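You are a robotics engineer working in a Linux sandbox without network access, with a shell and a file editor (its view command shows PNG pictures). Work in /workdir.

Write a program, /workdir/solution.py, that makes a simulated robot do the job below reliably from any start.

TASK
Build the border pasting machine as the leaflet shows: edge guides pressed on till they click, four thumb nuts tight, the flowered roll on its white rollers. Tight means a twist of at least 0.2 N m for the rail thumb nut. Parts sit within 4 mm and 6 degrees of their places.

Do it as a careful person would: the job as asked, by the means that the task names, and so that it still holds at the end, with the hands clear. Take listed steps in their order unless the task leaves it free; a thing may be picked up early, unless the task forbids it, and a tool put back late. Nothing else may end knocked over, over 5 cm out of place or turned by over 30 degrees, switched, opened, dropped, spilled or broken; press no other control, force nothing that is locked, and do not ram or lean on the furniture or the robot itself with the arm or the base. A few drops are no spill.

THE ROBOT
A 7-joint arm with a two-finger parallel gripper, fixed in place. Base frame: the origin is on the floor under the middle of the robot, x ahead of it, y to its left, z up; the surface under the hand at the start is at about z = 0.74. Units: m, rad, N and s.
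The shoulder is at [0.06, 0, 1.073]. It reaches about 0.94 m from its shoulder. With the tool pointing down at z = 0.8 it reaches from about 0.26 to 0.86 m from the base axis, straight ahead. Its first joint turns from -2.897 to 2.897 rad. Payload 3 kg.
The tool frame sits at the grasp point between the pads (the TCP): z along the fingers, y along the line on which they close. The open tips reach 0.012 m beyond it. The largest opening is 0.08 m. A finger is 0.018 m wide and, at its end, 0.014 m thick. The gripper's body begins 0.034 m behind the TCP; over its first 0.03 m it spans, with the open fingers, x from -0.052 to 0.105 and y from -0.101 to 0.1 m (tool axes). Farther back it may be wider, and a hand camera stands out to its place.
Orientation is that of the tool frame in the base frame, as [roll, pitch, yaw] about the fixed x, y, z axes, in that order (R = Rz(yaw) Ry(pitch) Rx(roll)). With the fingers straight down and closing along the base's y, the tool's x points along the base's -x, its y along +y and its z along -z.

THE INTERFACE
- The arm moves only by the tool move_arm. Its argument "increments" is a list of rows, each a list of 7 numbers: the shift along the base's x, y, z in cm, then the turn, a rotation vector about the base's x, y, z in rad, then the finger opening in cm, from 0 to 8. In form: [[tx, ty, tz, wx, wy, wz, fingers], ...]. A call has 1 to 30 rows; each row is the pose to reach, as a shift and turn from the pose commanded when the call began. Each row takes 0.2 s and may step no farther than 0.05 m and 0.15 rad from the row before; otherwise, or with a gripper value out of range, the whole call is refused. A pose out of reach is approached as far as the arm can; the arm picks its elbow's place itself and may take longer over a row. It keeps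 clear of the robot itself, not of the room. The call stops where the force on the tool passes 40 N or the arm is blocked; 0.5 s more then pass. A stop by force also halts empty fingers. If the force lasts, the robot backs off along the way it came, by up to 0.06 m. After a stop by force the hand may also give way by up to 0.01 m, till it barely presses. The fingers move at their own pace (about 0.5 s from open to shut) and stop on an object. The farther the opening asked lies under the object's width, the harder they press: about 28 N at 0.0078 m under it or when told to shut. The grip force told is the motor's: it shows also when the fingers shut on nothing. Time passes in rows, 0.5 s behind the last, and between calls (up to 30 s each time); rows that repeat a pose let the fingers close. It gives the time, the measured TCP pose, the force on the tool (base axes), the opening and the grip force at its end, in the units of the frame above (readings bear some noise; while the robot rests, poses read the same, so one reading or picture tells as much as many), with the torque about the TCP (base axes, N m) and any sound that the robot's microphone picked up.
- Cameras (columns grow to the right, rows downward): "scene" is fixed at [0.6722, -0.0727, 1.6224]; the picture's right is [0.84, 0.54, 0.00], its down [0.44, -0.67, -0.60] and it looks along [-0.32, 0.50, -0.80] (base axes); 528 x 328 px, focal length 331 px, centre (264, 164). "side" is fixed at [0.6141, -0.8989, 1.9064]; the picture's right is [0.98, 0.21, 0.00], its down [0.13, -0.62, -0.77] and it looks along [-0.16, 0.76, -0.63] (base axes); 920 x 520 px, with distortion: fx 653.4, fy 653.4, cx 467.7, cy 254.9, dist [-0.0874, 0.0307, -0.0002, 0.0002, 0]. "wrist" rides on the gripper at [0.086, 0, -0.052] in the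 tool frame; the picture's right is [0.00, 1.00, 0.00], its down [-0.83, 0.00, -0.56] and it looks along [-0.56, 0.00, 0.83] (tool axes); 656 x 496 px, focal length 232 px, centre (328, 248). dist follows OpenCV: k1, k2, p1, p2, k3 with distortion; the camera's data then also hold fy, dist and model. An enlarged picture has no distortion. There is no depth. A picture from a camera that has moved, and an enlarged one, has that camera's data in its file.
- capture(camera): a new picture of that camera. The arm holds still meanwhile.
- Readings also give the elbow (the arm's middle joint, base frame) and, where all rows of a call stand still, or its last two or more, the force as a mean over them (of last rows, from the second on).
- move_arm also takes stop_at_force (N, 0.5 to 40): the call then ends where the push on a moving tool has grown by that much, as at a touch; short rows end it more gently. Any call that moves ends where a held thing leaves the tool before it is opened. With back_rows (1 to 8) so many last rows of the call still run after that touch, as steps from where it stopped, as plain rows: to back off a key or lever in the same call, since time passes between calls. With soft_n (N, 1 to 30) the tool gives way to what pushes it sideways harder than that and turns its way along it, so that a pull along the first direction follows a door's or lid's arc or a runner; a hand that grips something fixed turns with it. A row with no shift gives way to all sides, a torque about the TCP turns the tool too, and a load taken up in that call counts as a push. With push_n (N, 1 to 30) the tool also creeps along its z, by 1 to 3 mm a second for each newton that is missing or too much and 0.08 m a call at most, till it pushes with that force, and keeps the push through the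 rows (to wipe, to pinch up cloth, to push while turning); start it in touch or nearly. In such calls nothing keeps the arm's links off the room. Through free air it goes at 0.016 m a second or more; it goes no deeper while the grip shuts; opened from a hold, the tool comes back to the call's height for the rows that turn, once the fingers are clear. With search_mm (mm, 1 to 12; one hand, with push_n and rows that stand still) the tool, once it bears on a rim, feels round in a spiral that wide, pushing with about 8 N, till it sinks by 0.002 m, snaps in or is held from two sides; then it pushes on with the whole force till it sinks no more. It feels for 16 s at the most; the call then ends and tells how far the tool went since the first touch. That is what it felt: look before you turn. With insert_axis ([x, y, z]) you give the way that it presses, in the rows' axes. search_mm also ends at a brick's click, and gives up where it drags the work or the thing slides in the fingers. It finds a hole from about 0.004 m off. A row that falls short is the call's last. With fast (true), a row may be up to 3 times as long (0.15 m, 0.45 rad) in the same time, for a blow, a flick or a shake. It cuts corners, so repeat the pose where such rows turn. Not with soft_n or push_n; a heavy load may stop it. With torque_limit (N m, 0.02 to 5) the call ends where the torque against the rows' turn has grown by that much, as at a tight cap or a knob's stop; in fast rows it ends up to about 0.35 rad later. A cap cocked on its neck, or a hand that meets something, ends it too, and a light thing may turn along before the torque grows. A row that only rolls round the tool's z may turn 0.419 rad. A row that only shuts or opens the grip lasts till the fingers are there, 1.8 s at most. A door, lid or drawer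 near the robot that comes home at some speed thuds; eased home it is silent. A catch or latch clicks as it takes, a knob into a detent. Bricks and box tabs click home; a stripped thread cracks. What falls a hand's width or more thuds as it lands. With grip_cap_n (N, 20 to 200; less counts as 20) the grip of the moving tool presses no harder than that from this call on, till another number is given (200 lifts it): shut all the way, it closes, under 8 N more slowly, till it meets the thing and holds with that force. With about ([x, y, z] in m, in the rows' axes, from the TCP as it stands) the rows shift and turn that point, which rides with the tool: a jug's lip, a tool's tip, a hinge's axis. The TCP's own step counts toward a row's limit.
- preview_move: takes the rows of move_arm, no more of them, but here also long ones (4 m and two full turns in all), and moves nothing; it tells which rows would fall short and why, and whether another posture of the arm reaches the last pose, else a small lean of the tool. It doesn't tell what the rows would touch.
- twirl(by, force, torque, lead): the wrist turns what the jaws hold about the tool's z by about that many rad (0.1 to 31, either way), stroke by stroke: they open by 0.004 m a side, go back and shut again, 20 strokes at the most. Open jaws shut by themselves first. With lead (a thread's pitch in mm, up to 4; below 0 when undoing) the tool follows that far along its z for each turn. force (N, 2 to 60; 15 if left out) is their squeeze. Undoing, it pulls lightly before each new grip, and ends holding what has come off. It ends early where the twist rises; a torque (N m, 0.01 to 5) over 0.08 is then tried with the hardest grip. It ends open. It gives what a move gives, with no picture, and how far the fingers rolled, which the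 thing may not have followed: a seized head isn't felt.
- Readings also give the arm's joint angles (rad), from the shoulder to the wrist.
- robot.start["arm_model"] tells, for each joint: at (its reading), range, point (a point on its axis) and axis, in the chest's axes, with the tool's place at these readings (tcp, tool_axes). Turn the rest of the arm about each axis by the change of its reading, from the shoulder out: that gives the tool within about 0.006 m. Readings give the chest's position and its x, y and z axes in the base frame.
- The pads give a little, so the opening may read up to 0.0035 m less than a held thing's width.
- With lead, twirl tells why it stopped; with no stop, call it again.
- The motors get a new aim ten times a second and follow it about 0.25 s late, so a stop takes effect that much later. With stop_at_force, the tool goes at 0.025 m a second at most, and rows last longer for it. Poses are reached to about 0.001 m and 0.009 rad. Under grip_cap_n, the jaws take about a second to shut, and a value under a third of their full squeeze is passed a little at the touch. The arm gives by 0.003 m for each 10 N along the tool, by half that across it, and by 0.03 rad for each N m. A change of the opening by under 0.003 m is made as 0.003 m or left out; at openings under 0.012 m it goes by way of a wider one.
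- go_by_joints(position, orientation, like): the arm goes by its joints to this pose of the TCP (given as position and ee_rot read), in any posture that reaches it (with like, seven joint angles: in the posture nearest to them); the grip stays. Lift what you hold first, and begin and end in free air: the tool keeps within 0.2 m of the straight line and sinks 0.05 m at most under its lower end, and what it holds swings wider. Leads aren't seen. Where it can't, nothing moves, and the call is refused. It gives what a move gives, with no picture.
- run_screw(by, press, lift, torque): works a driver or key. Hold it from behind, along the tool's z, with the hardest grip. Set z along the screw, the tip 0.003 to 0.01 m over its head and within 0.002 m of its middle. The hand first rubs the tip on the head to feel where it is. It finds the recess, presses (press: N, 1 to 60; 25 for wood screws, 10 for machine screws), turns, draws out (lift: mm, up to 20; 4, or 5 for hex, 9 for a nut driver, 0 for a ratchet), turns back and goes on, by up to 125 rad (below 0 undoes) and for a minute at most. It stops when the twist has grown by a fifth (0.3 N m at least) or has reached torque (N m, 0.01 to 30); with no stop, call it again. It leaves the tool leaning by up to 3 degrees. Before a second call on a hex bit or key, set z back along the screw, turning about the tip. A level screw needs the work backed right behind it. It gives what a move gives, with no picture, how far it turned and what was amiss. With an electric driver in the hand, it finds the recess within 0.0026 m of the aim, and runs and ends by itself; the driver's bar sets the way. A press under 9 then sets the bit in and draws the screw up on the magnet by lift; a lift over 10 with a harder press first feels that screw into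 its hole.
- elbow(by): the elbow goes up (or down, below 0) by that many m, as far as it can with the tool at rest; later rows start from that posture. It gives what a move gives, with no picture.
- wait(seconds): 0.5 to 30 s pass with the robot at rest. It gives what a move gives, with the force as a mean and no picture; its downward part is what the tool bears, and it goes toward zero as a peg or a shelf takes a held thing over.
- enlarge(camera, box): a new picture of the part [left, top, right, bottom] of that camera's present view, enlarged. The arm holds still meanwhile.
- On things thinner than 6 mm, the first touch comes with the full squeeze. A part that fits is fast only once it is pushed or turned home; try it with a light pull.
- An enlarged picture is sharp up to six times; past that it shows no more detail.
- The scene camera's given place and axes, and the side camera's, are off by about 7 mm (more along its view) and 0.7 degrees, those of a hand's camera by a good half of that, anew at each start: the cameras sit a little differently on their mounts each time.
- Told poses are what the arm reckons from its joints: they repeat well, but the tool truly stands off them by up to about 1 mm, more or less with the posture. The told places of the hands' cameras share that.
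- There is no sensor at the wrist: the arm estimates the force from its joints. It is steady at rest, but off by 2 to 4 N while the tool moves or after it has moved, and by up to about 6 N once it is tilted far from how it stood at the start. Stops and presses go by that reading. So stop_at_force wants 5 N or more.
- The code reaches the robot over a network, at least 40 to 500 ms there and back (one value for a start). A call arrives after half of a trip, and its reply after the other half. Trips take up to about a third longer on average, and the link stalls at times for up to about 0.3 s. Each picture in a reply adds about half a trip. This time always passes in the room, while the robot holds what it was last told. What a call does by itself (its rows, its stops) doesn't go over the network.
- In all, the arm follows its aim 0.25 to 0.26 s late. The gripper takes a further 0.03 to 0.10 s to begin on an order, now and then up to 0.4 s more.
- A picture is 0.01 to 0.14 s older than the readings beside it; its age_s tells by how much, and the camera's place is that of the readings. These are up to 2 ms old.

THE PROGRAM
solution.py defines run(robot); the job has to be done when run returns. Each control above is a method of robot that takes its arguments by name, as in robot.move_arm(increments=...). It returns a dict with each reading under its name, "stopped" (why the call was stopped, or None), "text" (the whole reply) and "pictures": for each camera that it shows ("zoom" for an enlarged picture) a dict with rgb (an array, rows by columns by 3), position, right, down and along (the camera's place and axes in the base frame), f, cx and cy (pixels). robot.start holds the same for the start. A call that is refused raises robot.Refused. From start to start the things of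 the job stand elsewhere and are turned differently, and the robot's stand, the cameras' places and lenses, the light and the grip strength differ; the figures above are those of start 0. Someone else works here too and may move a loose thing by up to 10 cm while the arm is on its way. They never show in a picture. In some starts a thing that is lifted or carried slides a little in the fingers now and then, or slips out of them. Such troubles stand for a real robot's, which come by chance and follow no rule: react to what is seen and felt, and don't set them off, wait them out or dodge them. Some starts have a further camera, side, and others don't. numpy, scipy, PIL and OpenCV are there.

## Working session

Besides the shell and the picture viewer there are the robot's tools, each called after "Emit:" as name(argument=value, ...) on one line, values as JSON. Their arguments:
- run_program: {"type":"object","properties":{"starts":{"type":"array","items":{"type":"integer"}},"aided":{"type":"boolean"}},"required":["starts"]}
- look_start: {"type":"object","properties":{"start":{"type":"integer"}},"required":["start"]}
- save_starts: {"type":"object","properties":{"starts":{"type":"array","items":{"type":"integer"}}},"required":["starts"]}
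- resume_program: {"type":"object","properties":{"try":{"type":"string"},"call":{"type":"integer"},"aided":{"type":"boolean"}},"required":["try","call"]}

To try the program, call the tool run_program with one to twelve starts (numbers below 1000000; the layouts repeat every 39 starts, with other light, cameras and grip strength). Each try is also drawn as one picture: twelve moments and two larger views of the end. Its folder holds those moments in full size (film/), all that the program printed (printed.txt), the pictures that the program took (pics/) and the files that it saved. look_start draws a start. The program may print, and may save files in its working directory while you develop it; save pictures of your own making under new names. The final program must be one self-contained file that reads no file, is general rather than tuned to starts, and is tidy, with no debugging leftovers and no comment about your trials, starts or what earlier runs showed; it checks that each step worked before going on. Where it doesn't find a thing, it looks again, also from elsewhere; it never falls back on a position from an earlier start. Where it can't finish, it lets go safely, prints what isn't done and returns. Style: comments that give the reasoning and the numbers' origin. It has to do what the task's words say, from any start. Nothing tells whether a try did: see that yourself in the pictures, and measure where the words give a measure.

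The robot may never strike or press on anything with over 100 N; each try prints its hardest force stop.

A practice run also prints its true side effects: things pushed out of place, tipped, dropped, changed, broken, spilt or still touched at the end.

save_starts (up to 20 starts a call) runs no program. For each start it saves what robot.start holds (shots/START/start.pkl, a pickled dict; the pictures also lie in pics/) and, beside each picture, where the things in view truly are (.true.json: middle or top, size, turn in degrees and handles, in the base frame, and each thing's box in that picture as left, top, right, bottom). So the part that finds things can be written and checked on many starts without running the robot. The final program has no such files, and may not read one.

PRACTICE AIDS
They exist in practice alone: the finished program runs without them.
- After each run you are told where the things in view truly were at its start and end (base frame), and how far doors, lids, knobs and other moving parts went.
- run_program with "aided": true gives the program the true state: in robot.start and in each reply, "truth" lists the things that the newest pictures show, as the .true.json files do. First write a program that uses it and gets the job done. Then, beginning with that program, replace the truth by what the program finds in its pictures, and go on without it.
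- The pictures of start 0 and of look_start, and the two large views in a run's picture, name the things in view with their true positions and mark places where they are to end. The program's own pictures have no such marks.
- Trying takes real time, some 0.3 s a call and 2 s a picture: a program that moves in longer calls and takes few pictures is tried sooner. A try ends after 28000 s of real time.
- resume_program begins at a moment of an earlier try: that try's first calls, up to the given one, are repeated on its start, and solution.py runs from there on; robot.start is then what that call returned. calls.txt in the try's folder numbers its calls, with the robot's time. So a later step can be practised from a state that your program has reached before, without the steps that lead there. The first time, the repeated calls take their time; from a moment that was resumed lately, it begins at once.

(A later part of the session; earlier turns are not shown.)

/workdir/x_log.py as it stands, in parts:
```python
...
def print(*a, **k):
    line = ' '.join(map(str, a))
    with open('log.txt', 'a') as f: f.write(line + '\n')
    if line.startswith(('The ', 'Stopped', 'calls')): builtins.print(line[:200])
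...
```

```bash
cd /workdir; sed -n 1590,2000p solution.py
```

```text
HOVER = 28.0   # the fingers come and go along their length, from this far
WIDE = 58.0    # the opening that turns round a lying guide with room for it to roll
NARROW = 13.0  # on their way to an opening under 12 the fingers first open wider
HAND_CORNERS = np.vstack([corners for shape in (PALM, FITTINGS) for corners, _ in shape.solids])


def slant_costs(tools):
    """A cost for the lean of each of these tool poses: infinite where the hand's body would be
    in the bench or the fingers lie flatter than 18 degrees."""
    lean = np.arccos(np.clip(-tools[..., 2, 2], -1, 1))
    lowest = (tools[..., 2, :3] @ HAND_CORNERS.T).min(-1) + tools[..., 2, 3]
    return np.where((lean < 72 * DEG) & (lowest > BENCH + 4), lean / (10 * DEG), np.inf)


def comings(part, grip):
    return (part.pose @ part.kind.twins[:, None] @ grip.comings).reshape(-1, 4, 4)


def pushers(skin, way):
    """Poses of the tool, the steepest first, that have the fingertips 4 behind these points of a part."""
    fingers, across = hand_skin(NARROW)[0][:len(FINGER_SKIN)], np.cross(Z, way)
    bottom, top = skin[:, 2].min(), skin[:, 2].max()
    tilts = [0 * Z] + [lean * DEG * spin(Z * side * DEG) @ way for lean in (15, 30, 45) for side in range(0, 360, 45)]
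    for tilt, turn, share, aside in itertools.product(tilts, range(0, 360, 90), (0.25, 0.6), (0, 5, -5)):
        tool = leaning(tilt, heading(way) + turn * DEG, 0 * Z)
        points = apply(tool, fingers)
        up = bottom + share * (top - bottom) - points[:, 2].min()
        tips = points[points[:, 2] + up < top]
        yield shifted(tool, up * Z + way * ((skin @ way).min() - (tips @ way).max() - 4)
                      + across * ((skin @ across).mean() - (tips @ across).mean() + aside))


class Hold:
    """A pose of the hand at a part, with the opening at which the fingers come or go."""

    def __init__(self, cost, tool, opening):
        self.cost, self.tool, self.opening = cost, tool, opening


class Move:
    """A part is taken in a grip and set down in a stance over a place; with no grip, it is pushed there."""

    def __init__(self, cost, grip, pick, put, place, stance):
        self.cost, self.grip, self.pick, self.put, self.place, self.stance = cost, grip, pick, put, place, stance
        self.halt = self.onward = None  # these stay None where the place is the part's seat


class Planner(Survey):
    """Chooses grips that are free and in reach where a part lies and where it is to go."""

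    failed = ()  # poses of the tool at which the fingers met something unseen or got no hold

    def wrist_cost(self, tool):
        """How far the last joint is from the middle of its range, as a share of a half turn."""
        turn = self.arm.azimuth(tool[:3, 3]) - tilt_and_yaw(tool)[1] + np.pi
        return abs(wrap(turn - self.arm.limits[:, 6].mean())) / np.pi

    def hold(self, thing, tool, width, plays, things):
        """The hand on a (shape, pose), with the best of these plays beside each finger. Its cost
        tells how cramped it is there. None where it can't be."""
        both = [*things, thing]
        openings = np.clip(width + 2 * np.array(plays), NARROW, 80)
        if room(tool, openings[-1], things, 0, every=9) < -self.daring or not self.reachable(tool):  # the quick tests
            return None
        free, opening = max((room(tool, opening, both, 3), opening) for opening in openings)
        for back in (0.3, 0.6, 1.0):
            if free > -self.daring:
                free = min(free, room(tool @ pose(None, -back * HOVER * Z), opening, both, 3))
        above = tool @ pose(None, -HOVER * Z)
        if free <= -self.daring or not self.reachable(above) or not self.reachable(shifted(above, 40 * Z)):
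            return None
        hidden = not self.in_sight(above, tool[:3, 3], things)
        return Hold(0.7 * max(0, 3 - free) + 1.5 * hidden + self.wrist_cost(tool) ** 2, tool, opening)

    def failures(self, tools):
        """How often the fingers have failed within 12 mm and 25 degrees of each of these poses."""
        return sum((np.linalg.norm(tools[..., :3, 3] - failed[:3, 3], axis=-1) < 12)
                   & (np.abs(tools[..., :3, 1] @ failed[:3, 1]) > 0.9) & (tools[..., :3, 2] @ failed[:3, 2] > 0.9)
                   for failed in self.failed)

    def best_pick(self, part, grip, things):
        if grip is part.held:
            return Hold(0, self.arm.tool, self.arm.opening)
        tools = comings(part, grip)
        costs, best = slant_costs(tools) + 6 * self.failures(tools), None
        if part.laid_by is not None:  # it rolls, which leaves no time for a half turn of the hand
            costs[tools[:, :3, 1] @ part.laid_by[:3, 1] < -0.3] = np.inf
        bounds = costs + [self.wrist_cost(tool) ** 2 if cost < np.inf else 0 for tool, cost in zip(tools, costs)]
        for i in np.argsort(bounds):
            if bounds[i] >= (best.cost - 0.1 if best else np.inf):
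                break
            pick = self.hold((part.kind.shape, part.pose), tools[i], grip.width, (6, 4, 2.5), things)
            if pick and (best is None or costs[i] + pick.cost < best.cost):
                best = Hold(costs[i] + pick.cost, pick.tool, pick.opening)
        return best

    def best_move(self, part, grips, stances, places, picks):
        """The best move that sets a part down at one of the (cost, pose) places, in one of the
        (cost, pose) stances over it. `picks` keeps what is found out about each grip."""
        kind, things = part.kind, self.things(part)
        near = around(part.pose[:3, 3], 300, things)
        highest = max((place for _, place in places), key=lambda place: place[2, 3])
        options, best, tried = [], None, 0
        for grip in grips:
            least = 0 if grip is part.held else grip.cost + slant_costs(comings(part, grip)).min()
            for cost, stance in stances:
                tools = highest @ stance @ kind.twins @ grip.tool
                costs = cost + slant_costs(tools) + 6 * self.failures(tools)
                steepest = np.argsort(costs)[:2 if len(places) > 20 else None]  # open spots come in all headings
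                options += [(least + costs[i], costs[i], grip, stance @ kind.twins[i])
                            for i in steepest if least + costs[i] < np.inf]
        for bound, more, grip, stance in sorted(options, key=lambda option: option[0]):
            if best and best.cost <= bound + 0.1 or tried > (300 if best else 4000):  # 4000 take half a minute
                break
            if grip not in picks:
                picks[grip] = self.best_pick(part, grip, near)
            if picks[grip] is None:
                continue
            for cost, place in sorted(places, key=lambda p: p[0] + self.wrist_cost(p[1] @ stance @ grip.tool)):
                tried += 1
                put = self.hold((kind.shape, place @ stance), place @ stance @ grip.tool, grip.width, (4, 2.5), things)
                if put:
                    cost += grip.cost + picks[grip].cost + more + put.cost
                    if best is None or cost < best.cost:
                        best = Move(cost, grip, picks[grip], put, place, stance)
                    break
        return best

    def open_spots(self, part, halt):
        """(cost, pose) on the bench and the boards where there is most room for a part to rest."""
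        things, (area, half) = self.things(part), self.top
        sides = np.abs(apply(halt.rest, part.kind.skin)[:, :2]).max(0) + 10
        footing = rings(range(6, 47, 8), 0) if halt.rolls else patch(*zip(-sides, sides), 0, 8)  # fingers go round one
        elbow_room = np.vstack([rings((30, 50, 75, 100), 15), rings((80, 115), 55)])  # the fingers' and the body's

        def bears(place):
            points = apply(place, footing)
            return np.ptp(self.ground(points)) == 0 and gaps(points + 6 * Z, things).min() > 5

        grid = level_grid(area, half - 60, 20).reshape(-1, 2)
        spots = np.c_[grid, self.ground(grid)]
        spots = spots[np.abs(self.distance_out(spots) - 550) < 190]
        costs = [8 * (gaps(spot + elbow_room, things) < 6).mean() + abs(self.distance_out(spot) - 570) / 100
                 + np.linalg.norm(spot - part.pose[:3, 3]) / 600
                 + 4 * any(np.linalg.norm(spot - tool[:3, 3]) < 60 for tool in self.failed) for spot in spots]
        found = []
        for cost, spot in sorted(zip(costs, spots), key=lambda pair: pair[0]):
            if len(found) < 110 and all(np.linalg.norm(spot - place[:3, 3]) > 55 for _, place in found):
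                found += [(cost, place) for yaw in range(0, 360, 30) for place in [flat(*spot, yaw * DEG)] if bears(place)]
        return found

    def turn_about(self, part, move):
        """The open hand's way from a part that it has laid on its side to the grip of the next move:
        upright, with the tips 4 over the ground, and round it. None where that is long or not free."""
        first, last = move.put.tool, move.onward.pick.tool
        low = (move.place @ move.stance)[:3, 3] + (TIP + 4 - part.kind.half[0]) * Z
        ends = [leaning(0 * Z, tilt_and_yaw(tool)[1], low) for tool in (first, last)]
        roll = self.arm.posture(last)[6] - self.arm.posture(first)[6]
        way, things = self.arm.sweep(*ends, roll, 30), around(low, 250, self.things(part))
        free = all(room(tool, WIDE, things) > 1 for tool in [shifted(first, 6 * Z), *way])
        return way if free and abs(roll) < 140 * DEG else None

    def plan(self, part, seat, depth=None):
        """The next move toward a seat in the frame. A part that can't go there in one grip is
        first set down in the nearest of its halfway stances that it can be brought to."""
        kind, picks = part.kind, {}
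        grips = [part.held] if part.held else kind.grips
        move = self.best_move(part, grips, kind.seatings, [(0, self.frame @ seat)], picks)
        for level, halt in enumerate(kind.halts[:depth]):
            move = move or self.plan_halt(part, halt, picks, lambda: self.plan(part, seat, level))
        return move

    def plan_aside(self, part, halts=None):
        """A move that leaves a part at rest on an open spot, if need be turned just as it is."""
        kind, picks, move = part.kind, {}, None
        as_it_is = on_the_flat(kind.shape, self.place_of(part)[:3, :3])
        for halt in halts or [*(halt for halt in kind.halts if not halt.places), as_it_is]:
            onward = (lambda: self.plan_aside(part, kind.halts[:1])) if halt.rolls else None
            move = move or self.plan_halt(part, halt, picks, onward)
        return move

    def plan_back(self, part):
        """A move that puts the load back where it was taken."""
        halt = Halt(np.eye(4), [(0, np.eye(4))])
        move = self.best_move(part, [part.held], halt.stances, [(0, part.pose)], {})
        if move:
            move.halt = halt
        return move

    def plan_halt(self, part, halt, picks, onward):
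        """A move that brings a part to a halt from which `onward`, if given, finds a next move."""
        kind, was = part.kind, (part.pose, part.held, part.laid_by)
        places = [(0, self.frame @ place) for place in halt.places] or self.open_spots(part, halt)
        grips = [part.held] if part.held else kind.grips + kind.turning_grips
        for _ in range(48):
            move = self.best_move(part, grips, halt.stances, places, picks) if places else None
            if move is None:
                break
            move.halt = halt
            if onward is None:
                return move
            part.pose, part.held = kind.squared(move.place @ halt.rest), None
            part.laid_by = move.put.tool if halt.rolls else None
            move.onward = onward()
            part.pose, part.held, part.laid_by = was
            if move.onward and (not halt.rolls or self.turn_about(part, move)):
                return move
            places = [(cost + 0.6 * np.allclose(place[:3, 3], move.place[:3, 3]), place)  # other spots come first now
                      for cost, place in places if place is not move.place]
        return None

    def takeable(self, part, things):
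        return any(self.best_pick(part, grip, things) for grip in part.kind.grips + part.kind.turning_grips)

    def make_way(self, part):
        """A neighbour that keeps the fingers from a part, and the move that takes it away."""
        def can_be_taken(without):
            gone = [other.pose for other in without]
            things = [thing for thing in around(middle, 300, self.things(part)) if not any(thing[1] is p for p in gone)]
            return self.takeable(part, things)

        def gap(other):
            return gaps(middle[None], [(other.kind.shape, other.pose)], 200)[0]

        middle = part.pose[:3, 3]
        neighbours = sorted((other for other in self.loose() if other is not part and gap(other) < 130), key=gap)
        if can_be_taken(neighbours) and not can_be_taken([]):
            for other in [other for other in neighbours if can_be_taken([other])] + neighbours:
                move = self.plan_aside(other)
                if move:
                    return other, move
        return None

    def plan_shove(self, part):
        """A push with the fingertips that brings a part out of a corner to where it can be taken."""
        kind, (area, half) = part.kind, self.top
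        skin, things, moves = apply(part.pose, kind.skin), around(part.pose[:3, 3], 350, self.things(part)), []
        lengths = (45, 70) if kind.half.max() < 40 else (45, 70, 100)  # the hand needs some 40 beside a wall
        # It is kept 50 from the bench's edge; one that lies nearer is pushed along the edge.
        bounds = np.maximum(half - 50, np.abs(apply(inv(area), part.pose[:3, 3])[:2]) + 8)
        for yaw, length in itertools.product(range(0, 360, 15), lengths):
            way = toward(heading(self.frame[:3, 0]) + yaw * DEG)
            slides = np.outer(np.linspace(0, length, 5), way)
            end = shifted(part.pose, slides[-1])
            if (np.any(np.abs(apply(inv(area), end[:3, 3])[:2]) > bounds)
                    or any(gaps(skin + slide + 2 * Z, things).min() < -1.5 for slide in slides[1:])):
                continue
            rolling = 0 if kind.axis is None else 1 - abs(part.pose[:3, :3] @ kind.axis @ way)
            for tool in itertools.filterfalse(self.failures, pushers(skin, way)):
                holds = (self.hold((kind.shape, shifted(part.pose, slide)), shifted(tool, slide), 0, (0,), things)
                         for slide in slides)
                holds = list(itertools.takewhile(bool, holds))
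                if len(holds) == len(slides):
                    moves.append(Move(slant_costs(tool) + holds[0].cost + 4 * rolling - length / 50, None,
                                      holds[0], holds[-1], end, np.eye(4)))
                    break
        for move in sorted(moves, key=lambda move: move.cost):
            if self.takeable(Part(kind, move.place), things):
                return part, move
        return None


# ---------------------------------------------------------------- taking and setting down

TOUCH = 7.0  # N; the force reading itself wanders by up to 4 N while the arm moves
SLIDES = [pose(spin(Y * turn * DEG), (x, 0, z))  # ways in which a thing can slide between flat pads
          for z, x, turn in [*itertools.product((0, 5, 10), (0, -6, 6), (0,)),
                             *itertools.product((0, 6), (0,), (-6, 6, -14, 14, -25, 25))]]


def box_round(shape, where, margin):
    low, high = shape.bounds[:, 0].min(0), shape.bounds[:, 1].max(0)
    return apply(where, corners_round((low + high) / 2, (high - low) / 2 + margin))


class Hands(Planner):
    """Carries out moves. What it is about to touch, it first measures with the hand turned as it
    will be at the touch: the arm's own errors are then the same in both, and cancel."""

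    def come_over(self, above, check):
        """Go to the pose that `above` gives, by way of one that has the camera over the fingers'
        aim, and `check` at each. The two pictures' rays meet at 35 degrees, which tells the depth."""
        views = []
        for aside, back in [(65, 35), (65, 70), (60, 110), (30, 60), (0, 40)]:
            over = above() @ pose(None, (-aside, 0, -back))
            if self.clear(over, self.things(), 13) and self.reachable(over):
                self.travel(over)
                check(views)
                break
        self.travel(above())
        check(views)

    def check_part(self, part, views):
        """Add a picture of a loose part to the views, and measure it and its board in them."""
        kind = part.kind
        views.append(self.picture(box_round(kind.shape, part.pose, 18)))
        others = around(part.pose[:3, 3], 200, self.things(part)[1:])
        turn = 0.002 if kind.axis is Z and angle_between(part.pose[:3, 2], Z) < DEG else 0.03  # upright is upright
        where, quality = fit(kind.shape, kind.colour, part.pose, views, 5, shift=2, turn=turn, others=others, slack=0.15)
        if quality < SEEN - 0.1 * (len(views) == 1):  # in the first picture it lies in the hand's shadow
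            raise Mislaid(part, 'is not where it was')
        if len(views) > 1:  # one picture alone can mislead
            part.pose = kind.righted(where)
            for board, lying in around(where[:3, 3], 40, self.boards.items()):
                self.fit_board(board, [lying], views, slack=0.15, **NUDGED)

    def check_frame(self, views):
        """Add a picture of the frame to the views, and measure it in them."""
        was = self.frame
        views.append(self.picture(box_round(FRAME, was, 6)))
        if not self.fit_frame(views):
            self.find_frame_again()
            raise Trouble('the frame is not where it was')
        if len(views) == 1:
            self.frame = was

    def find_frame_again(self):
        self.follow_frame([view for view in [self.overview(*self.frame[:2, 3])] if view])

    def fit_frame(self, views, slack=0.15):
        others = [(part.kind.shape, self.place_of(part)) for part in self.parts if part is not self.load]
        where, quality = fit(FRAME, 'green', standing(self.frame), views, 6,
                             others=around(self.frame[:3, 3], 250, others), slack=slack, **NUDGED)
        if quality > FRAME_SEEN:
            self.frame = where
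        return quality > FRAME_SEEN

    def holding(self):
        """Whether the fingers are as far apart as their load is wide. The pads give by up to 3.5,
        and on nothing they shut to 0."""
        width = self.load.held.width
        return max(1.2, width - 4.5) < self.arm.width < width + 2.5

    def load_view(self):
        view = self.camera.picture(box_round(self.load.kind.shape, self.place_of(self.load), 14))
        view.screens.append((FRAME, self.frame))  # a wall can stand between the camera and the fingers
        if not self.holding():
            raise Mislaid(self.load, 'has slipped out of the fingers')
        return view

    def fit_load(self, shape, view, slides, shift, turn):
        """The load's pose and the fit's quality, for the likeliest of these slides in the fingers."""
        kind, tool, was = self.load.kind, self.arm.tool, self.place_of(self.load)

        def merit(found):  # of two that fit alike, the lesser slide is the likelier
            slid = difference(found[0], was)
            return found[1] - 0.005 * np.linalg.norm(slid[:3]) - 0.002 * np.linalg.norm(slid[3:]) / DEG

        where, quality = max((fit(shape, kind.colour, tool @ slide @ inv(tool) @ was, [view], 3, shift=shift,
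                                  turn=(0.02, turn, 0.02), axes=tool[:3, :3], slack=0.01) for slide in slides), key=merit)
        if kind.axis is not None:  # a spin about its own axis can't be seen and doesn't matter
            where = pose(swing(was[:3, :3] @ kind.axis, where[:3, :3] @ kind.axis) @ was[:3, :3], where[:3, 3])
        return where, quality

    def learn_grip(self):
        """Keep the look of the load as it sits in the fingers, before it is lifted."""
        kind, grip, view = self.load.kind, self.load.held, self.load_view()
        slides = SLIDES[:3 if kind is RAIL else 1]  # only its holes tell where along it the fingers are
        where, quality = self.fit_load(kind.shape, view, slides, (1, 0.3, 1), 0.02)
        if quality > WELL_SEEN:
            grip.tool, grip.imprint = inv(where) @ self.arm.tool, Imprint(view, kind.shape, kind.colour, where)

    def check_grip(self):
        """Measure how the load sits in the hand, where it may have slid."""
        kind, grip, view = self.load.kind, self.load.held, self.load_view()
        for shape, least in [(grip.imprint, SEEN + 0.1), (kind.shape, SEEN)][grip.imprint is None:]:
            fits = [self.fit_load(shape, view, SLIDES, (2, 0.3, 2), 0.05)]
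            # Nothing slides upward, so a higher pose counts only where the old height doesn't fit.
            if apply(fits[0][0], grip.tool[:3, 3])[2] > self.arm.tool[2, 3] + 1:
                fits.insert(0, self.fit_load(shape, view, SLIDES[:1], (2, 0.3, 0.05), 0.05))
            for where, quality in fits:
                if quality > least:
                    grip.tool = inv(where) @ self.arm.tool
                    return
        if not grip.given_up:
            raise Mislaid(self.load, 'is not seen in the hand')

    def feel_to(self, tool, stride=1.5):
        """Go straight to a pose so slowly that a touch stops the arm within 2 mm, despite its lag.
        Gives how far it stopped short."""
        way = unit(tool[:3, 3] - self.arm.aim[:3, 3])
        self.arm.follow([tool, tool], stride=stride, stop_at_force=TOUCH)
        return (tool[:3, 3] - self.arm.tool[:3, 3]) @ way

    def reach_in(self, tool):
        """Bring the open fingers down to a pose. Tells whether they got there."""
        arm = self.arm
        arm.follow([tool @ pose(None, (2 - HOVER) * Z)] * 2)
        if self.feel_to(tool, 2) > 2.5:
            return False
        if arm.stopped:
            arm.follow([shifted(arm.tool, 0.6 * Z)] * 2)  # so that the tips don't drag as they close
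        return True

    def reach_for(self, part, move):
        """Bring the fingers to a loose part as it now lies. Gives the pose that they aimed at."""
        def aim():
            if move.grip is None:  # a push keeps its height and its way
                return shifted(move.pick.tool, (part.pose - planned)[:3, 3] * (1, 1, 0))
            return part.pose @ inv(planned) @ move.pick.tool

        arm, planned = self.arm, part.pose
        arm.opening = move.pick.opening
        self.come_over(lambda: aim() @ pose(None, -HOVER * Z), lambda views: self.check_part(part, views))
        tool = aim()
        if room(tool, arm.opening, self.things(part), 0) < -1 - self.daring:
            raise Trouble(f'the {part.kind.name} lies otherwise than was planned for')
        if not self.reach_in(tool):
            self.failed += (tool,)
            raise Mislaid(part, 'could not be reached by the fingers')
        return tool
```

```bash
cd /workdir; sed -n 2000,2360p solution.py
```

```text
        return tool

    def shove(self, part, move):
        """Push a part along, slowly enough for it not to roll away, and see where it has got to."""
        tool, was = self.reach_for(part, move), part.pose
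        self.failed += (tool,)  # should the part stay, another push is tried
        self.feel_to(shifted(tool, (move.put.tool - move.pick.tool)[:3, 3]), 2)
        part.pose = shifted(part.pose, (self.arm.tool - tool)[:3, 3] * (1, 1, 0))
        self.back_off()
        self.find_again(part)
        if any(np.linalg.norm((other.pose - was)[:3, 3]) < 5 for other in self.loose(part.kind)):
            raise Trouble(f'the {part.kind.name} did not give way to a push')

    def catch(self, part, move):
        """Let go of a part that has been laid on its side, and take it for the next move. It would
        roll off by some 5 mm a second, so the fingers stay down and turn across it at once."""
        arm, way, pick = self.arm, self.turn_about(part, move), move.onward.pick
        self.let_go(WIDE if way else move.put.opening, [*way[::4], way[-1]] if way else [])
        if not way or arm.stopped:
            raise Mislaid(part, 'could not be taken anew')
        arm.set_opening(pick.opening)
        if not arm.follow([pick.tool] * 2, stride=3):
            raise Mislaid(part, 'could not be reached by the fingers')
        self.grasp(part, move.onward, pick.tool)

    def grasp(self, part, move, tool):
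        """Close the fingers, which have come to about this pose, on a part."""
        arm = self.arm
        part.held, self.load = Grip(move.grip.tool @ inv(tool) @ arm.tool, move.grip.width, 0), part
        arm.set_opening(move.grip.width - 9)  # the full squeeze comes at 7.8 under the width
        if not self.holding():
            self.failed += (tool,)
            self.let_go(move.pick.opening)
            raise Mislaid(part, 'did not come between the fingers')
        self.learn_grip()

    def lift(self):
        """Raise the load straight up till it is clear of everything, and in the camera's sight."""
        arm, part, things, start = self.arm, self.load, self.things(), self.arm.aim
        rises = [shifted(start, rise * Z) for rise in range(5, 120, 5)]
        above = next((tool for tool in rises if self.clear(tool, things, 6)
                      and self.in_sight(tool, apply(tool, TIP * Z), [(FRAME, self.frame)])), rises[-1])
        if not arm.follow([above, above], stride=8) and self.holding():  # it is caught on something
            self.feel_to(start)
            self.let_go(arm.width + 8)
            raise Mislaid(part, 'could not be lifted')

    def bring_over(self, part, move):
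        """Carry the load to just over its place. Gives the pose that it is to take there."""
        arm, things = self.arm, self.things()
        self.lift()
        self.check_grip()
        goal = move.place @ move.stance
        rise = next(rise for rise in range(10, 200, 2) if gaps(apply(goal, part.kind.skin) + rise * Z, things, 8).min() >= 8)
        if move.halt is None or move.halt.places:
            in_frame = inv(self.frame) @ goal
            self.come_over(lambda: shifted(self.frame @ in_frame @ part.held.tool, rise * Z), self.check_frame)
            goal = self.frame @ in_frame
        else:
            self.travel(shifted(goal @ part.held.tool, rise * Z))
        self.check_grip()
        tool = goal @ part.held.tool
        if room(tool, move.put.opening, self.things(), 0) < -1 - self.daring or arm.posture(tool) is None:
            self.failed += (tool,)
            raise Trouble(f'the {part.kind.name} cannot be set down as it now sits in the fingers')
        arm.follow([shifted(tool, (rise - 2) * Z)] * 2)
        return goal

    def let_go(self, opening, way=()):
        """Open the fingers and, where a way is given, go along it at once."""
        arm, part = self.arm, self.load
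        part.pose, part.held, self.load = self.place_of(part), None, None
        if way:
            arm.opening = opening
            arm.follow([arm.aim, arm.aim, *way], turn=0.42, fast=True)
        else:
            arm.set_opening(opening)

    def back_off(self):
        self.arm.follow([self.arm.aim @ pose(None, -HOVER * Z)] * 2, stride=8)


# ---------------------------------------------------------------- fixing parts in their seats

PINNED = {GUIDE: 1.7, NUT: 6.0}  # how far over its seat each meets its catch or its thread
PITCH = 1.0                      # of the studs, which are M6
TIGHT = 0.2                      # N m, as the task says


class Fitter(Hands):
    """Lowers parts into their places, presses them home and screws them down."""

    def lower(self, goal, early=0.0):
        """Lower the load till it is at its goal, or `early` over it where it goes onto a pin."""
        arm, tool = self.arm, goal @ self.load.held.tool
        short = self.feel_to(shifted(tool, max(0.0, early - 4) * Z)) + max(0.0, early - 4)
        if early and short > early + 3 and self.holding():  # it stands on the pin's top
            arm.send([arm.aim] * 3, push_n=8, search_mm=3, insert_axis=[0, 0, -1])
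            short = (arm.tool - tool)[2, 3]
        if not self.holding():
            raise Mislaid(self.load, 'has slipped out of the fingers')
        if short > (early + 3 if early else 6):  # it may have slid that far unseen; a rib of the floor is 8 high
            self.failed += (tool,)
            raise Trouble(f'the {self.load.kind.name} met something {short:.0f} mm over its place')

    def clicked(self):
        return any('snap' in sound or 'click' in sound for sound in self.arm.heard)

    def press(self, lowest):
        """Press down till a click is heard. The arm gives, so each step of 2 mm adds some 5 N; it
        would stop by itself at 40 N. Its joints also give outward, which would cock the part: each
        step takes back the sideways drift, and the sideways push at 0.35 mm a newton."""
        arm, start, idle = self.arm, self.arm.tool, self.arm.force
        for _ in range(12):
            if self.clicked() or arm.force[2] > 34 or arm.tool[2, 3] < lowest:
                break
            back = ((start - arm.tool)[:3, 3] + 0.35 * (arm.force - idle)) * (1, 1, 0)
            arm.follow([shifted(arm.aim, back - 2 * Z)], stride=1.2)
        arm.follow([pose(start[:3, :3], arm.tool[:3, 3])] * 2)

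    def press_on(self, part, move, goal):
        """Press an edge guide onto its peg. If it slides in the fingers first, their tips push it."""
        arm = self.arm
        self.press(goal[2, 3] + part.held.tool[2, 3] - 3)
        self.let_go(move.put.opening)
        self.back_off()
        if not self.clicked():
            tips = pose(arm.aim[:3, :3], goal[:3, 3] + (part.kind.half[2] + TIP) * Z)
            arm.set_opening(0)
            self.feel_to(tips)
            self.press(tips[2, 3] - 2)
            self.back_off()
        if not self.clicked():
            raise Mislaid(part, 'did not click')

    def screw_on(self, part, move, goal):
        """Run a nut down its stud and tighten it. It takes 38 rad, of which one call does 17."""
        arm, twist = self.arm, 0.0
        self.let_go(move.put.opening)
        for count in range(5):
            arm.note(arm.robot.twirl(by=31, lead=PITCH, torque=TIGHT + 0.05))
            arm.aim, arm.opening = arm.tool, arm.width
            twist = self.tighten() if arm.stopped or count >= 2 else 0.0
            if twist >= TIGHT:
                break
        part.pose = goal
        self.back_off()
        if twist < TIGHT:
            raise Mislaid(part, f'took a twist of only {twist:.2f} N m')

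    def tighten(self):
        """Turn the nut between the fingers with the hardest grip; gives the twist that it took.
        The pads bite best once in every 30 degrees, so they go round by over twice that. The twist
        counts from what the open hand shows as it turns, which is the friction of its own joints."""
        arm, opening = self.arm, self.arm.opening

        def twists(count):
            """The reading is noisy, so it is averaged with what the arm's giving (0.03 rad a N m) tells."""
            for _ in range(count):
                arm.send([arm.aim @ pose(spin(0.04 * Z))])
                yield (arm.twist + difference(arm.tool, arm.aim)[5] / 0.03) / 2

        arm.follow([arm.aim @ pose(spin(min(0, 0.3 - arm.joints[6]) * Z))])  # room for the last joint
        idle = np.mean([*twists(7)])
        arm.set_opening(0)
        most = np.convolve([*twists(28)], [0.5, 0.5], 'valid').max()
        arm.set_opening(opening)
        return most - idle


# ---------------------------------------------------------------- the job

STUDS = np.array([(x, y, WALL_TOP) for x in (-STUD_X, STUD_X) for y in (-STUD_Y, STUD_Y)])
WALL_GRIPS = [grip.or_turned(Z, (0, 180), grip.tool[:3, 3])  # between the slots, where no part is in the way
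              for grip in pinches([(x, y, WALL_TOP) for x in (2, -67, 97) for y in (-STUD_Y, STUD_Y)], 10, (13,), (0,))]
FARTHEST = 790.0           # from the shoulder; pointing straight down, the tool reaches 800
DARINGS = (0.0, 0.8, 1.6)  # a plan is sought with room to spare first, and last with fingertips that may graze


class Job(Fitter):
    def in_frame(self, point):
        return np.all(np.abs(apply(inv(self.frame), point)[:2]) < (HALF_LENGTH, WALL_OUT + 5))

    def way_nearer(self):
        """A free slide of the frame that brings all its studs 15 mm within reach, if they aren't in reach."""
        studs = apply(self.frame, STUDS)
        excess = self.distance_out(studs).max() - FARTHEST
        inward = self.arm.azimuth(studs[self.distance_out(studs).argmax()]) + np.pi
        things = [*self.fixtures[1:], *self.boards.items(), *((part.kind.shape, part.pose) for part in self.loose())]
        foot = apply(self.frame, border(HALF_LENGTH, 80, 5))
        for turn in np.array([0, 20, -20, 40, -40, 55, -55]) * DEG if excess > 0 else ():
            slide = toward(inward + turn) * (excess + 15) / np.cos(turn)
            if all(gaps(foot + share * slide, things).min() > 2 for share in (0.25, 0.5, 0.75, 1)):
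                return slide
        return None

    def draw_frame_near(self):
        """A nut can only be turned from straight above, so the frame is drawn up by a wall if need be."""
        arm, things, slide, self.daring = self.arm, self.things(), self.way_nearer(), 0.0
        holds = [self.hold((FRAME, self.frame), self.frame @ tool, grip.width, (4, 2.5), things)
                 for grip in WALL_GRIPS for tool in grip.comings] if slide is not None else []
        for hold in sorted(filter(None, holds), key=lambda hold: hold.cost + self.distance_out(hold.tool[:3, 3]) / 200)[:1]:
            on_frame, arm.opening = inv(self.frame) @ hold.tool, hold.opening
            self.come_over(lambda: self.frame @ on_frame @ pose(None, -HOVER * Z), self.check_frame)
            if self.reach_in(self.frame @ on_frame):
                arm.set_opening(0)
                start = arm.tool
                arm.follow([shifted(arm.aim, slide)] * 2, stride=3)
                self.frame = shifted(self.frame, arm.tool[:3, 3] - start[:3, 3])
                arm.set_opening(hold.opening)
            self.back_off()
            self.find_frame_again()

    def choose(self, kind, seat):
        """The part that is easiest to bring to a seat, or else one that is in its way, and that
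        part's next move. One that is in the hand or has fallen into the frame goes first."""
        if self.load and (self.load.kind is not kind or self.load.held.given_up):
            return self.load, self.aside()
        parts = [self.load] if self.load else self.loose(kind)
        parts = [part for part in parts if self.in_frame(part.pose[:3, 3])] or parts
        for self.daring in DARINGS:
            for depth in range(len(kind.halts) + 1):
                plans = [(part, move) for part in parts for move in [self.plan(part, seat, depth)] if move]
                if plans:
                    return min(plans, key=lambda plan: plan[1].cost)
            for plan in filter(None, map(self.make_way, () if self.load else parts)):
                return plan
        if self.load:
            return self.load, self.aside()
        for self.daring in DARINGS:
            for plan in filter(None, map(self.plan_shove, parts)):
                return plan
        raise Trouble(f'no {kind.name} was found that the fingers can get at')

    def aside(self):
        """A move that sets the load down on an open spot, or else where it came from."""
        for self.daring in DARINGS[::2]:
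            move = self.plan_aside(self.load) or self.plan_back(self.load)
            if move:
                return move
        raise Trouble(f'there is no room to set the {self.load.kind.name} down')

    def carry(self, part, move):
        """Carry out a move. Tells whether the part has come to its seat."""
        goal, early = move.place @ move.stance, 0 if move.halt else PINNED.get(part.kind, 0)
        off = part.pose[:3, 3] - goal[:3, 3]
        on_pin = early and self.load is None and np.linalg.norm(off[:2]) < 3 and off[2] < early + 3
        if self.load is None:
            self.grasp(part, move, self.reach_for(part, move))
        if not on_pin:  # pulling at one that is would lift the whole frame
            self.arm.heard = []
            goal = self.bring_over(part, move)
            self.lower(goal, early)
        if early:
            (self.press_on if part.kind is GUIDE else self.screw_on)(part, move, goal)
            return True
        if move.onward and move.halt.rolls:
            self.catch(part, move)
            return self.carry(part, move.onward)
        self.let_go(move.put.opening)
        self.back_off()
        if move.halt:
            part.pose = part.kind.squared(move.place @ move.halt.rest)
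            self.find_again(part)
        return move.halt is None

    def check_seat(self, part, seat):
        """Measure a part against its seat; the limits leave room for the measurement's own error."""
        kind, part.pose = part.kind, self.frame @ seat
        views = self.close_views(part, 60)
        self.fit_frame(views, 0.7)
        goal = self.frame @ seat
        part.pose, quality = fit(kind.shape, kind.colour, goal, views, 4, shift=2, turn=0.03, others=self.things(part)[1:])
        off = difference(part.pose, goal)
        free = X if kind is RAIL else kind.axis  # a rail's sides mirror the frame, but its studs let it roll no way
        if free is not None:
            off[3:] = np.cross(off[3:], goal[:3, :3] @ free)
        if quality < SEEN - 0.08 or np.linalg.norm(off[:3]) > 3.2 or np.linalg.norm(off[3:]) > 4.5 * DEG:
            raise Mislaid(part, 'is not in its place')
        part.seat = seat

    def get_clear(self):
        """Draw the hand back along its fingers, or lift its load, till it is free to travel."""
        arm = self.arm
        arm.aim = arm.tool
        if self.load and not self.holding():
            self.let_go(arm.width + 20)
        if self.load:
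            self.lift()
        elif not self.clear(arm.tool, self.things(), 13):
            self.back_off()

    def recover(self, trouble):
        """Get free, and look for the part that was lost track of."""
        load, lost = self.load, trouble.part if isinstance(trouble, Mislaid) else None
        self.get_clear()
        if self.load:
            self.load.held.troubles += 1
            self.load.held.imprint = None  # it may have been taken at a wrong pose
        elif lost or load:
            self.find_again(lost or load)

    def build_in(self, kind, seat):
        """Go on till a part of this kind is in this seat. A trouble leads to a new look and plan,
        and every third one to a look round the whole bench."""
        trouble, troubles, looks = None, 0, [0, 60, -60]
        for _ in range(20):
            try:
                if trouble:
                    trouble, last = None, trouble
                    self.recover(last)
                if self.top is None:
                    self.take_stock()
                while self.load is None and looks and (self.missing(kind) or troubles >= 3):
                    troubles = 0
                    self.look_round(looks.pop(0))
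                if self.load is None:
                    self.draw_frame_near()
                part, move = self.choose(kind, seat)
                if move.grip is None:
                    self.shove(part, move)
                elif self.carry(part, move):
                    return self.check_seat(part, seat)
            except Trouble as new:
                trouble, troubles = new, troubles + 1
                print(f'{kind.name}: {trouble}')
                if troubles > 5:
                    break
        raise Trouble(f'the {kind.name} could not be built in')

    def stand_clear(self):
        """Leave the hand empty and well over everything."""
        for _ in range(3):
            try:
                self.get_clear()
                if self.load:
                    self.load.held.troubles += 2
                    self.carry(self.load, self.aside())
            except Trouble as trouble:
                print(f'Clearing the hand: {trouble}')
        if self.load:  # with no open spot to be had, it is lowered onto what lies under it
            self.feel_to(shifted(self.arm.aim, (BENCH - self.arm.aim[2, 3]) * Z))
            self.let_go(self.arm.width + 8)
            self.back_off()
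        self.arm.follow([shifted(self.arm.aim, max(0, BENCH + TALLEST - self.arm.aim[2, 3]) * Z)])


def run(robot):
    job, todo = Job(robot), list(STEPS)
    try:
        while todo:
            job.build_in(*todo[0])
            todo.pop(0)
        print('The machine is built.')
    except Exception as trouble:  # whatever it was, the hand mustn't be left holding a part
        print(f'Stopped: {trouble}. Not built in:', ', '.join(kind.name for kind, _ in todo))
    try:
        job.stand_clear()
    except (Trouble, robot.Refused) as trouble:
        print(f'The hand could not be taken clear: {trouble}')
```

```bash
cd /workdir; python - <<'E'
import ast,re,collections
s=open('solution.py').read()
t=ast.parse(s)
names=collections.Counter()
for n in ast.walk(t):
    if isinstance(n,ast.Name) and isinstance(n.ctx,ast.Load): names[n.id]+=1
    if isinstance(n,ast.Attribute) and isinstance(n.ctx,ast.Load): names[n.attr]+=1
for n in ast.walk(t):
    if isinstance(n,(ast.FunctionDef,ast.ClassDef)) and not names[n.name] and not n.name.startswith('__'): print('unused def',n.name)
    if isinstance(n,ast.Name) and isinstance(n.ctx,ast.Store) and not names[n.id] and n.id!='_': print('unused name',n.id,n.lineno)
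    if isinstance(n,ast.Attribute) and isinstance(n.ctx,ast.Store) and not names[n.attr]: print('unused attr',n.attr,n.lineno)
    if isinstance(n,ast.FunctionDef):
        used={m.id for m in ast.walk(n) if isinstance(m,ast.Name) and isinstance(m.ctx,ast.Load)}
        for a in n.args.args:
            if a.arg not in used and a.arg!='self': print('unused arg',n.name,a.arg)
        for m in ast.walk(n):
            if isinstance(m,ast.Name) and isinstance(m.ctx,ast.Store) and m.id not in used and m.id!='_': print('unused local',n.name,m.id)
L=s.splitlines()
print(collections.Counter(min(len(l),130)//5*5 for l in L if len(l)>110))
for i,l in enumerate(L):
    if len(l)>120: print(i+1,len(l),l.strip()[:70])
E
python -m pyflakes solution.py 2>&1 | head; cat t_stress.py | head -50; cat t_sf2.py | head -40
```

```text
unused def run
unused arg outline eye
Counter({110: 28, 115: 22, 120: 13, 125: 5})
816 123 return pinches(along(*(side * x for x in stations for side in (1, -1))
843 122 (Pattern('white', rings((13, 17, 21), 94), rings((45,), 94), period=0)
849 127 turning_grips=near_the_ends((70, 100), 16, (3,)) + pinches(along(0, 20
850 126 halts=[on_the_flat(rail_shape(), spin(Z * np.pi / 2), (0, 56, 60, 62))
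855 122 turning_grips=pinches([(x, 61.5, 12.5) for x in (0, 25, -25)], 3, (13,
869 126 SPINNING, pinches([14 * Z], 15, (16, 13), (0,)), Z, askew([4 * Z, 0 * 
1357 124 turns = where @ np.array(combined(turns_about(Z, np.arange(-5, 6) * st
1490 123 where, quality = best_fit(FRAME, 'green', [self.frame, *found], neares
1562 126 if quality > (SEEN if len(views) > 1 else WELL_SEEN) and self.possible
1738 123 found += [(cost, place) for yaw in range(0, 360, 30) for place in [fla
1888 121 where, quality = fit(kind.shape, kind.colour, part.pose, views, 5, shi
1939 122 turn=(0.02, turn, 0.02), axes=tool[:3, :3], slack=0.01) for slide in s
2053 125 rise = next(rise for rise in range(10, 200, 2) if gaps(apply(goal, par
2201 124 for hold in sorted(filter(None, holds), key=lambda hold: hold.cost + s
2272 123 part.pose, quality = fit(kind.shape, kind.colour, goal, views, 4, shif
python3.13: No module named pyflakes
"""python t_stress.py kind seed count : random awkward places for a small part"""
from offline import *
import sys,time,os
kind={'nut':NUT,'guide':GUIDE}[sys.argv[1]]; step=13 if kind is NUT else 7
runs=sorted(d.split('/')[1] for d in glob.glob('runs/0[34]*') if os.path.exists(f'{d}/w_{step}.pkl') and os.path.exists(f'{d}/w_stock.pkl') and d.split('/')[1][:3] in ('035','036','037','039','041'))
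def case(seed):
    rng=np.random.default_rng(seed); d=runs[rng.integers(len(runs))]
    b=world(d,f'w_{step}.pkl',Job); p=b.loose(kind)[0]; bw=b.boards[RAIL_BOARD if kind is NUT else ROLLER_BOARD]
    for _ in range(500):
        how=rng.choice(['up','side','over','lean'],p=[.25,.35,.1,.3]); xy=rng.uniform(-1,1,2)*(175,185); yaw=rng.uniform(0,7)
        if how=='lean':
            k=rng.integers(2); s=rng.choice([-1,1]); xy[k]=s*((130,140)[k]+rng.uniform(1,9)); xy[1-k]*=0.7
            out=bw[:3,k]*s; tilt=(rng.choice([25,45,135]) if kind is NUT else rng.choice([70,110]))*DEG
            rot=spin(Z*(heading(out)+rng.normal()*0.15))@spin(Y*tilt)
        else: rot=spin(Z*yaw)@{'up':np.eye(3),'side':ON_SIDE,'over':spin(X*np.pi)}[how]
        at=apply(bw,np.r_[xy,0]); sk=kind.skin@rot.T+at*(1,1,0); lows=b.ground(sk)-sk[:,2]; w=pose(rot,np.r_[at[:2],lows.max()])
        if how!='lean' and np.ptp(b.ground(sk))>0: continue
        if how!='lean' and np.abs(xy).max()<115 and rng.random()<0.7: continue
        if gaps(apply(w,kind.skin)+0.5*Z,b.things(p)).min()>0 and 300<b.distance_out(at)<800 and np.all(np.abs(apply(inv(b.top[0]),at)[:2])<b.top[1]-30) and not b.in_frame(at): break
    p.pose=kind.squared(w); return d,b,p,how
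if __name__=='__main__':
  seeds=[int(a) for a in sys.argv[3:]] if sys.argv[2]=='-' else range(int(sys.argv[2]),int(sys.argv[2])+int(sys.argv[3]))
  for seed in seeds:
    d,b,p,how=case(seed); t=time.time(); at=p.pose[:3,3]
    info=f'{seed} {d} {how} r={b.distance_out(at):.0f} frame={gaps(at[None],[(FRAME,b.frame)],200)[0]:.0f} heap={gaps(at[None],b.fixtures[1:],200)[0]:.0f}'
    try: q,m=b.choose(kind,STEPS[step][1]); res=('ok' if m.grip else 'SHOVE')+(' other' if q is not p else '')+f' daring {b.daring}'
    except Trouble as e: res='FAIL'
    print(info,res,f'{time.time()-t:.0f}s',flush=True)
from offline import *
ims=[]
for d,w,k,n in [('042_start43','w_fail1.pkl',PASTE,355),('042_start117','w_fail3.pkl',PRESS,1310)]:
    R=Run(d); b=world(d,w,Job); ns=[m for m in R.files if m>n][:2]; views=[R(m) for m in ns]; half=(HALF_LENGTH + 60, WALL_OUT + 60)
    raws=[R.raw(m).copy() for m in ns]
    for h in np.arange(10,89,15):
        for s,pl in k.sights[0][0].search(views,shifted(b.frame,h*Z),half,0.3)[:1]:
            g=pl@k.sights[0][1][0]; w2=slanted(k,views,g); w3,q=fit(k.shape,k.colour,w2,views,7,shift=5,turn=0.1,others=b.screens())
            L=lambda w:(apply(inv(b.frame),w[:3,3]).round().tolist(),(b.frame[:3,:3].T@w[:3,0]).round(2).tolist())
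            print(h,round(s,2),L(g),L(w2),L(w3),round(q,2))
            for v,im in zip(views,raws):
                p=v.project(apply(w2,[(-60,0,0),(60,0,0)])).astype(int); cv2.line(im,tuple(p[0]),tuple(p[1]),(255,255,0),1)
    ims+=raws+[np.uint8(np.dstack([views[0].likeness(k.colour)]*3)*255)]
show(ims,cols=3,size=(600,454))
```

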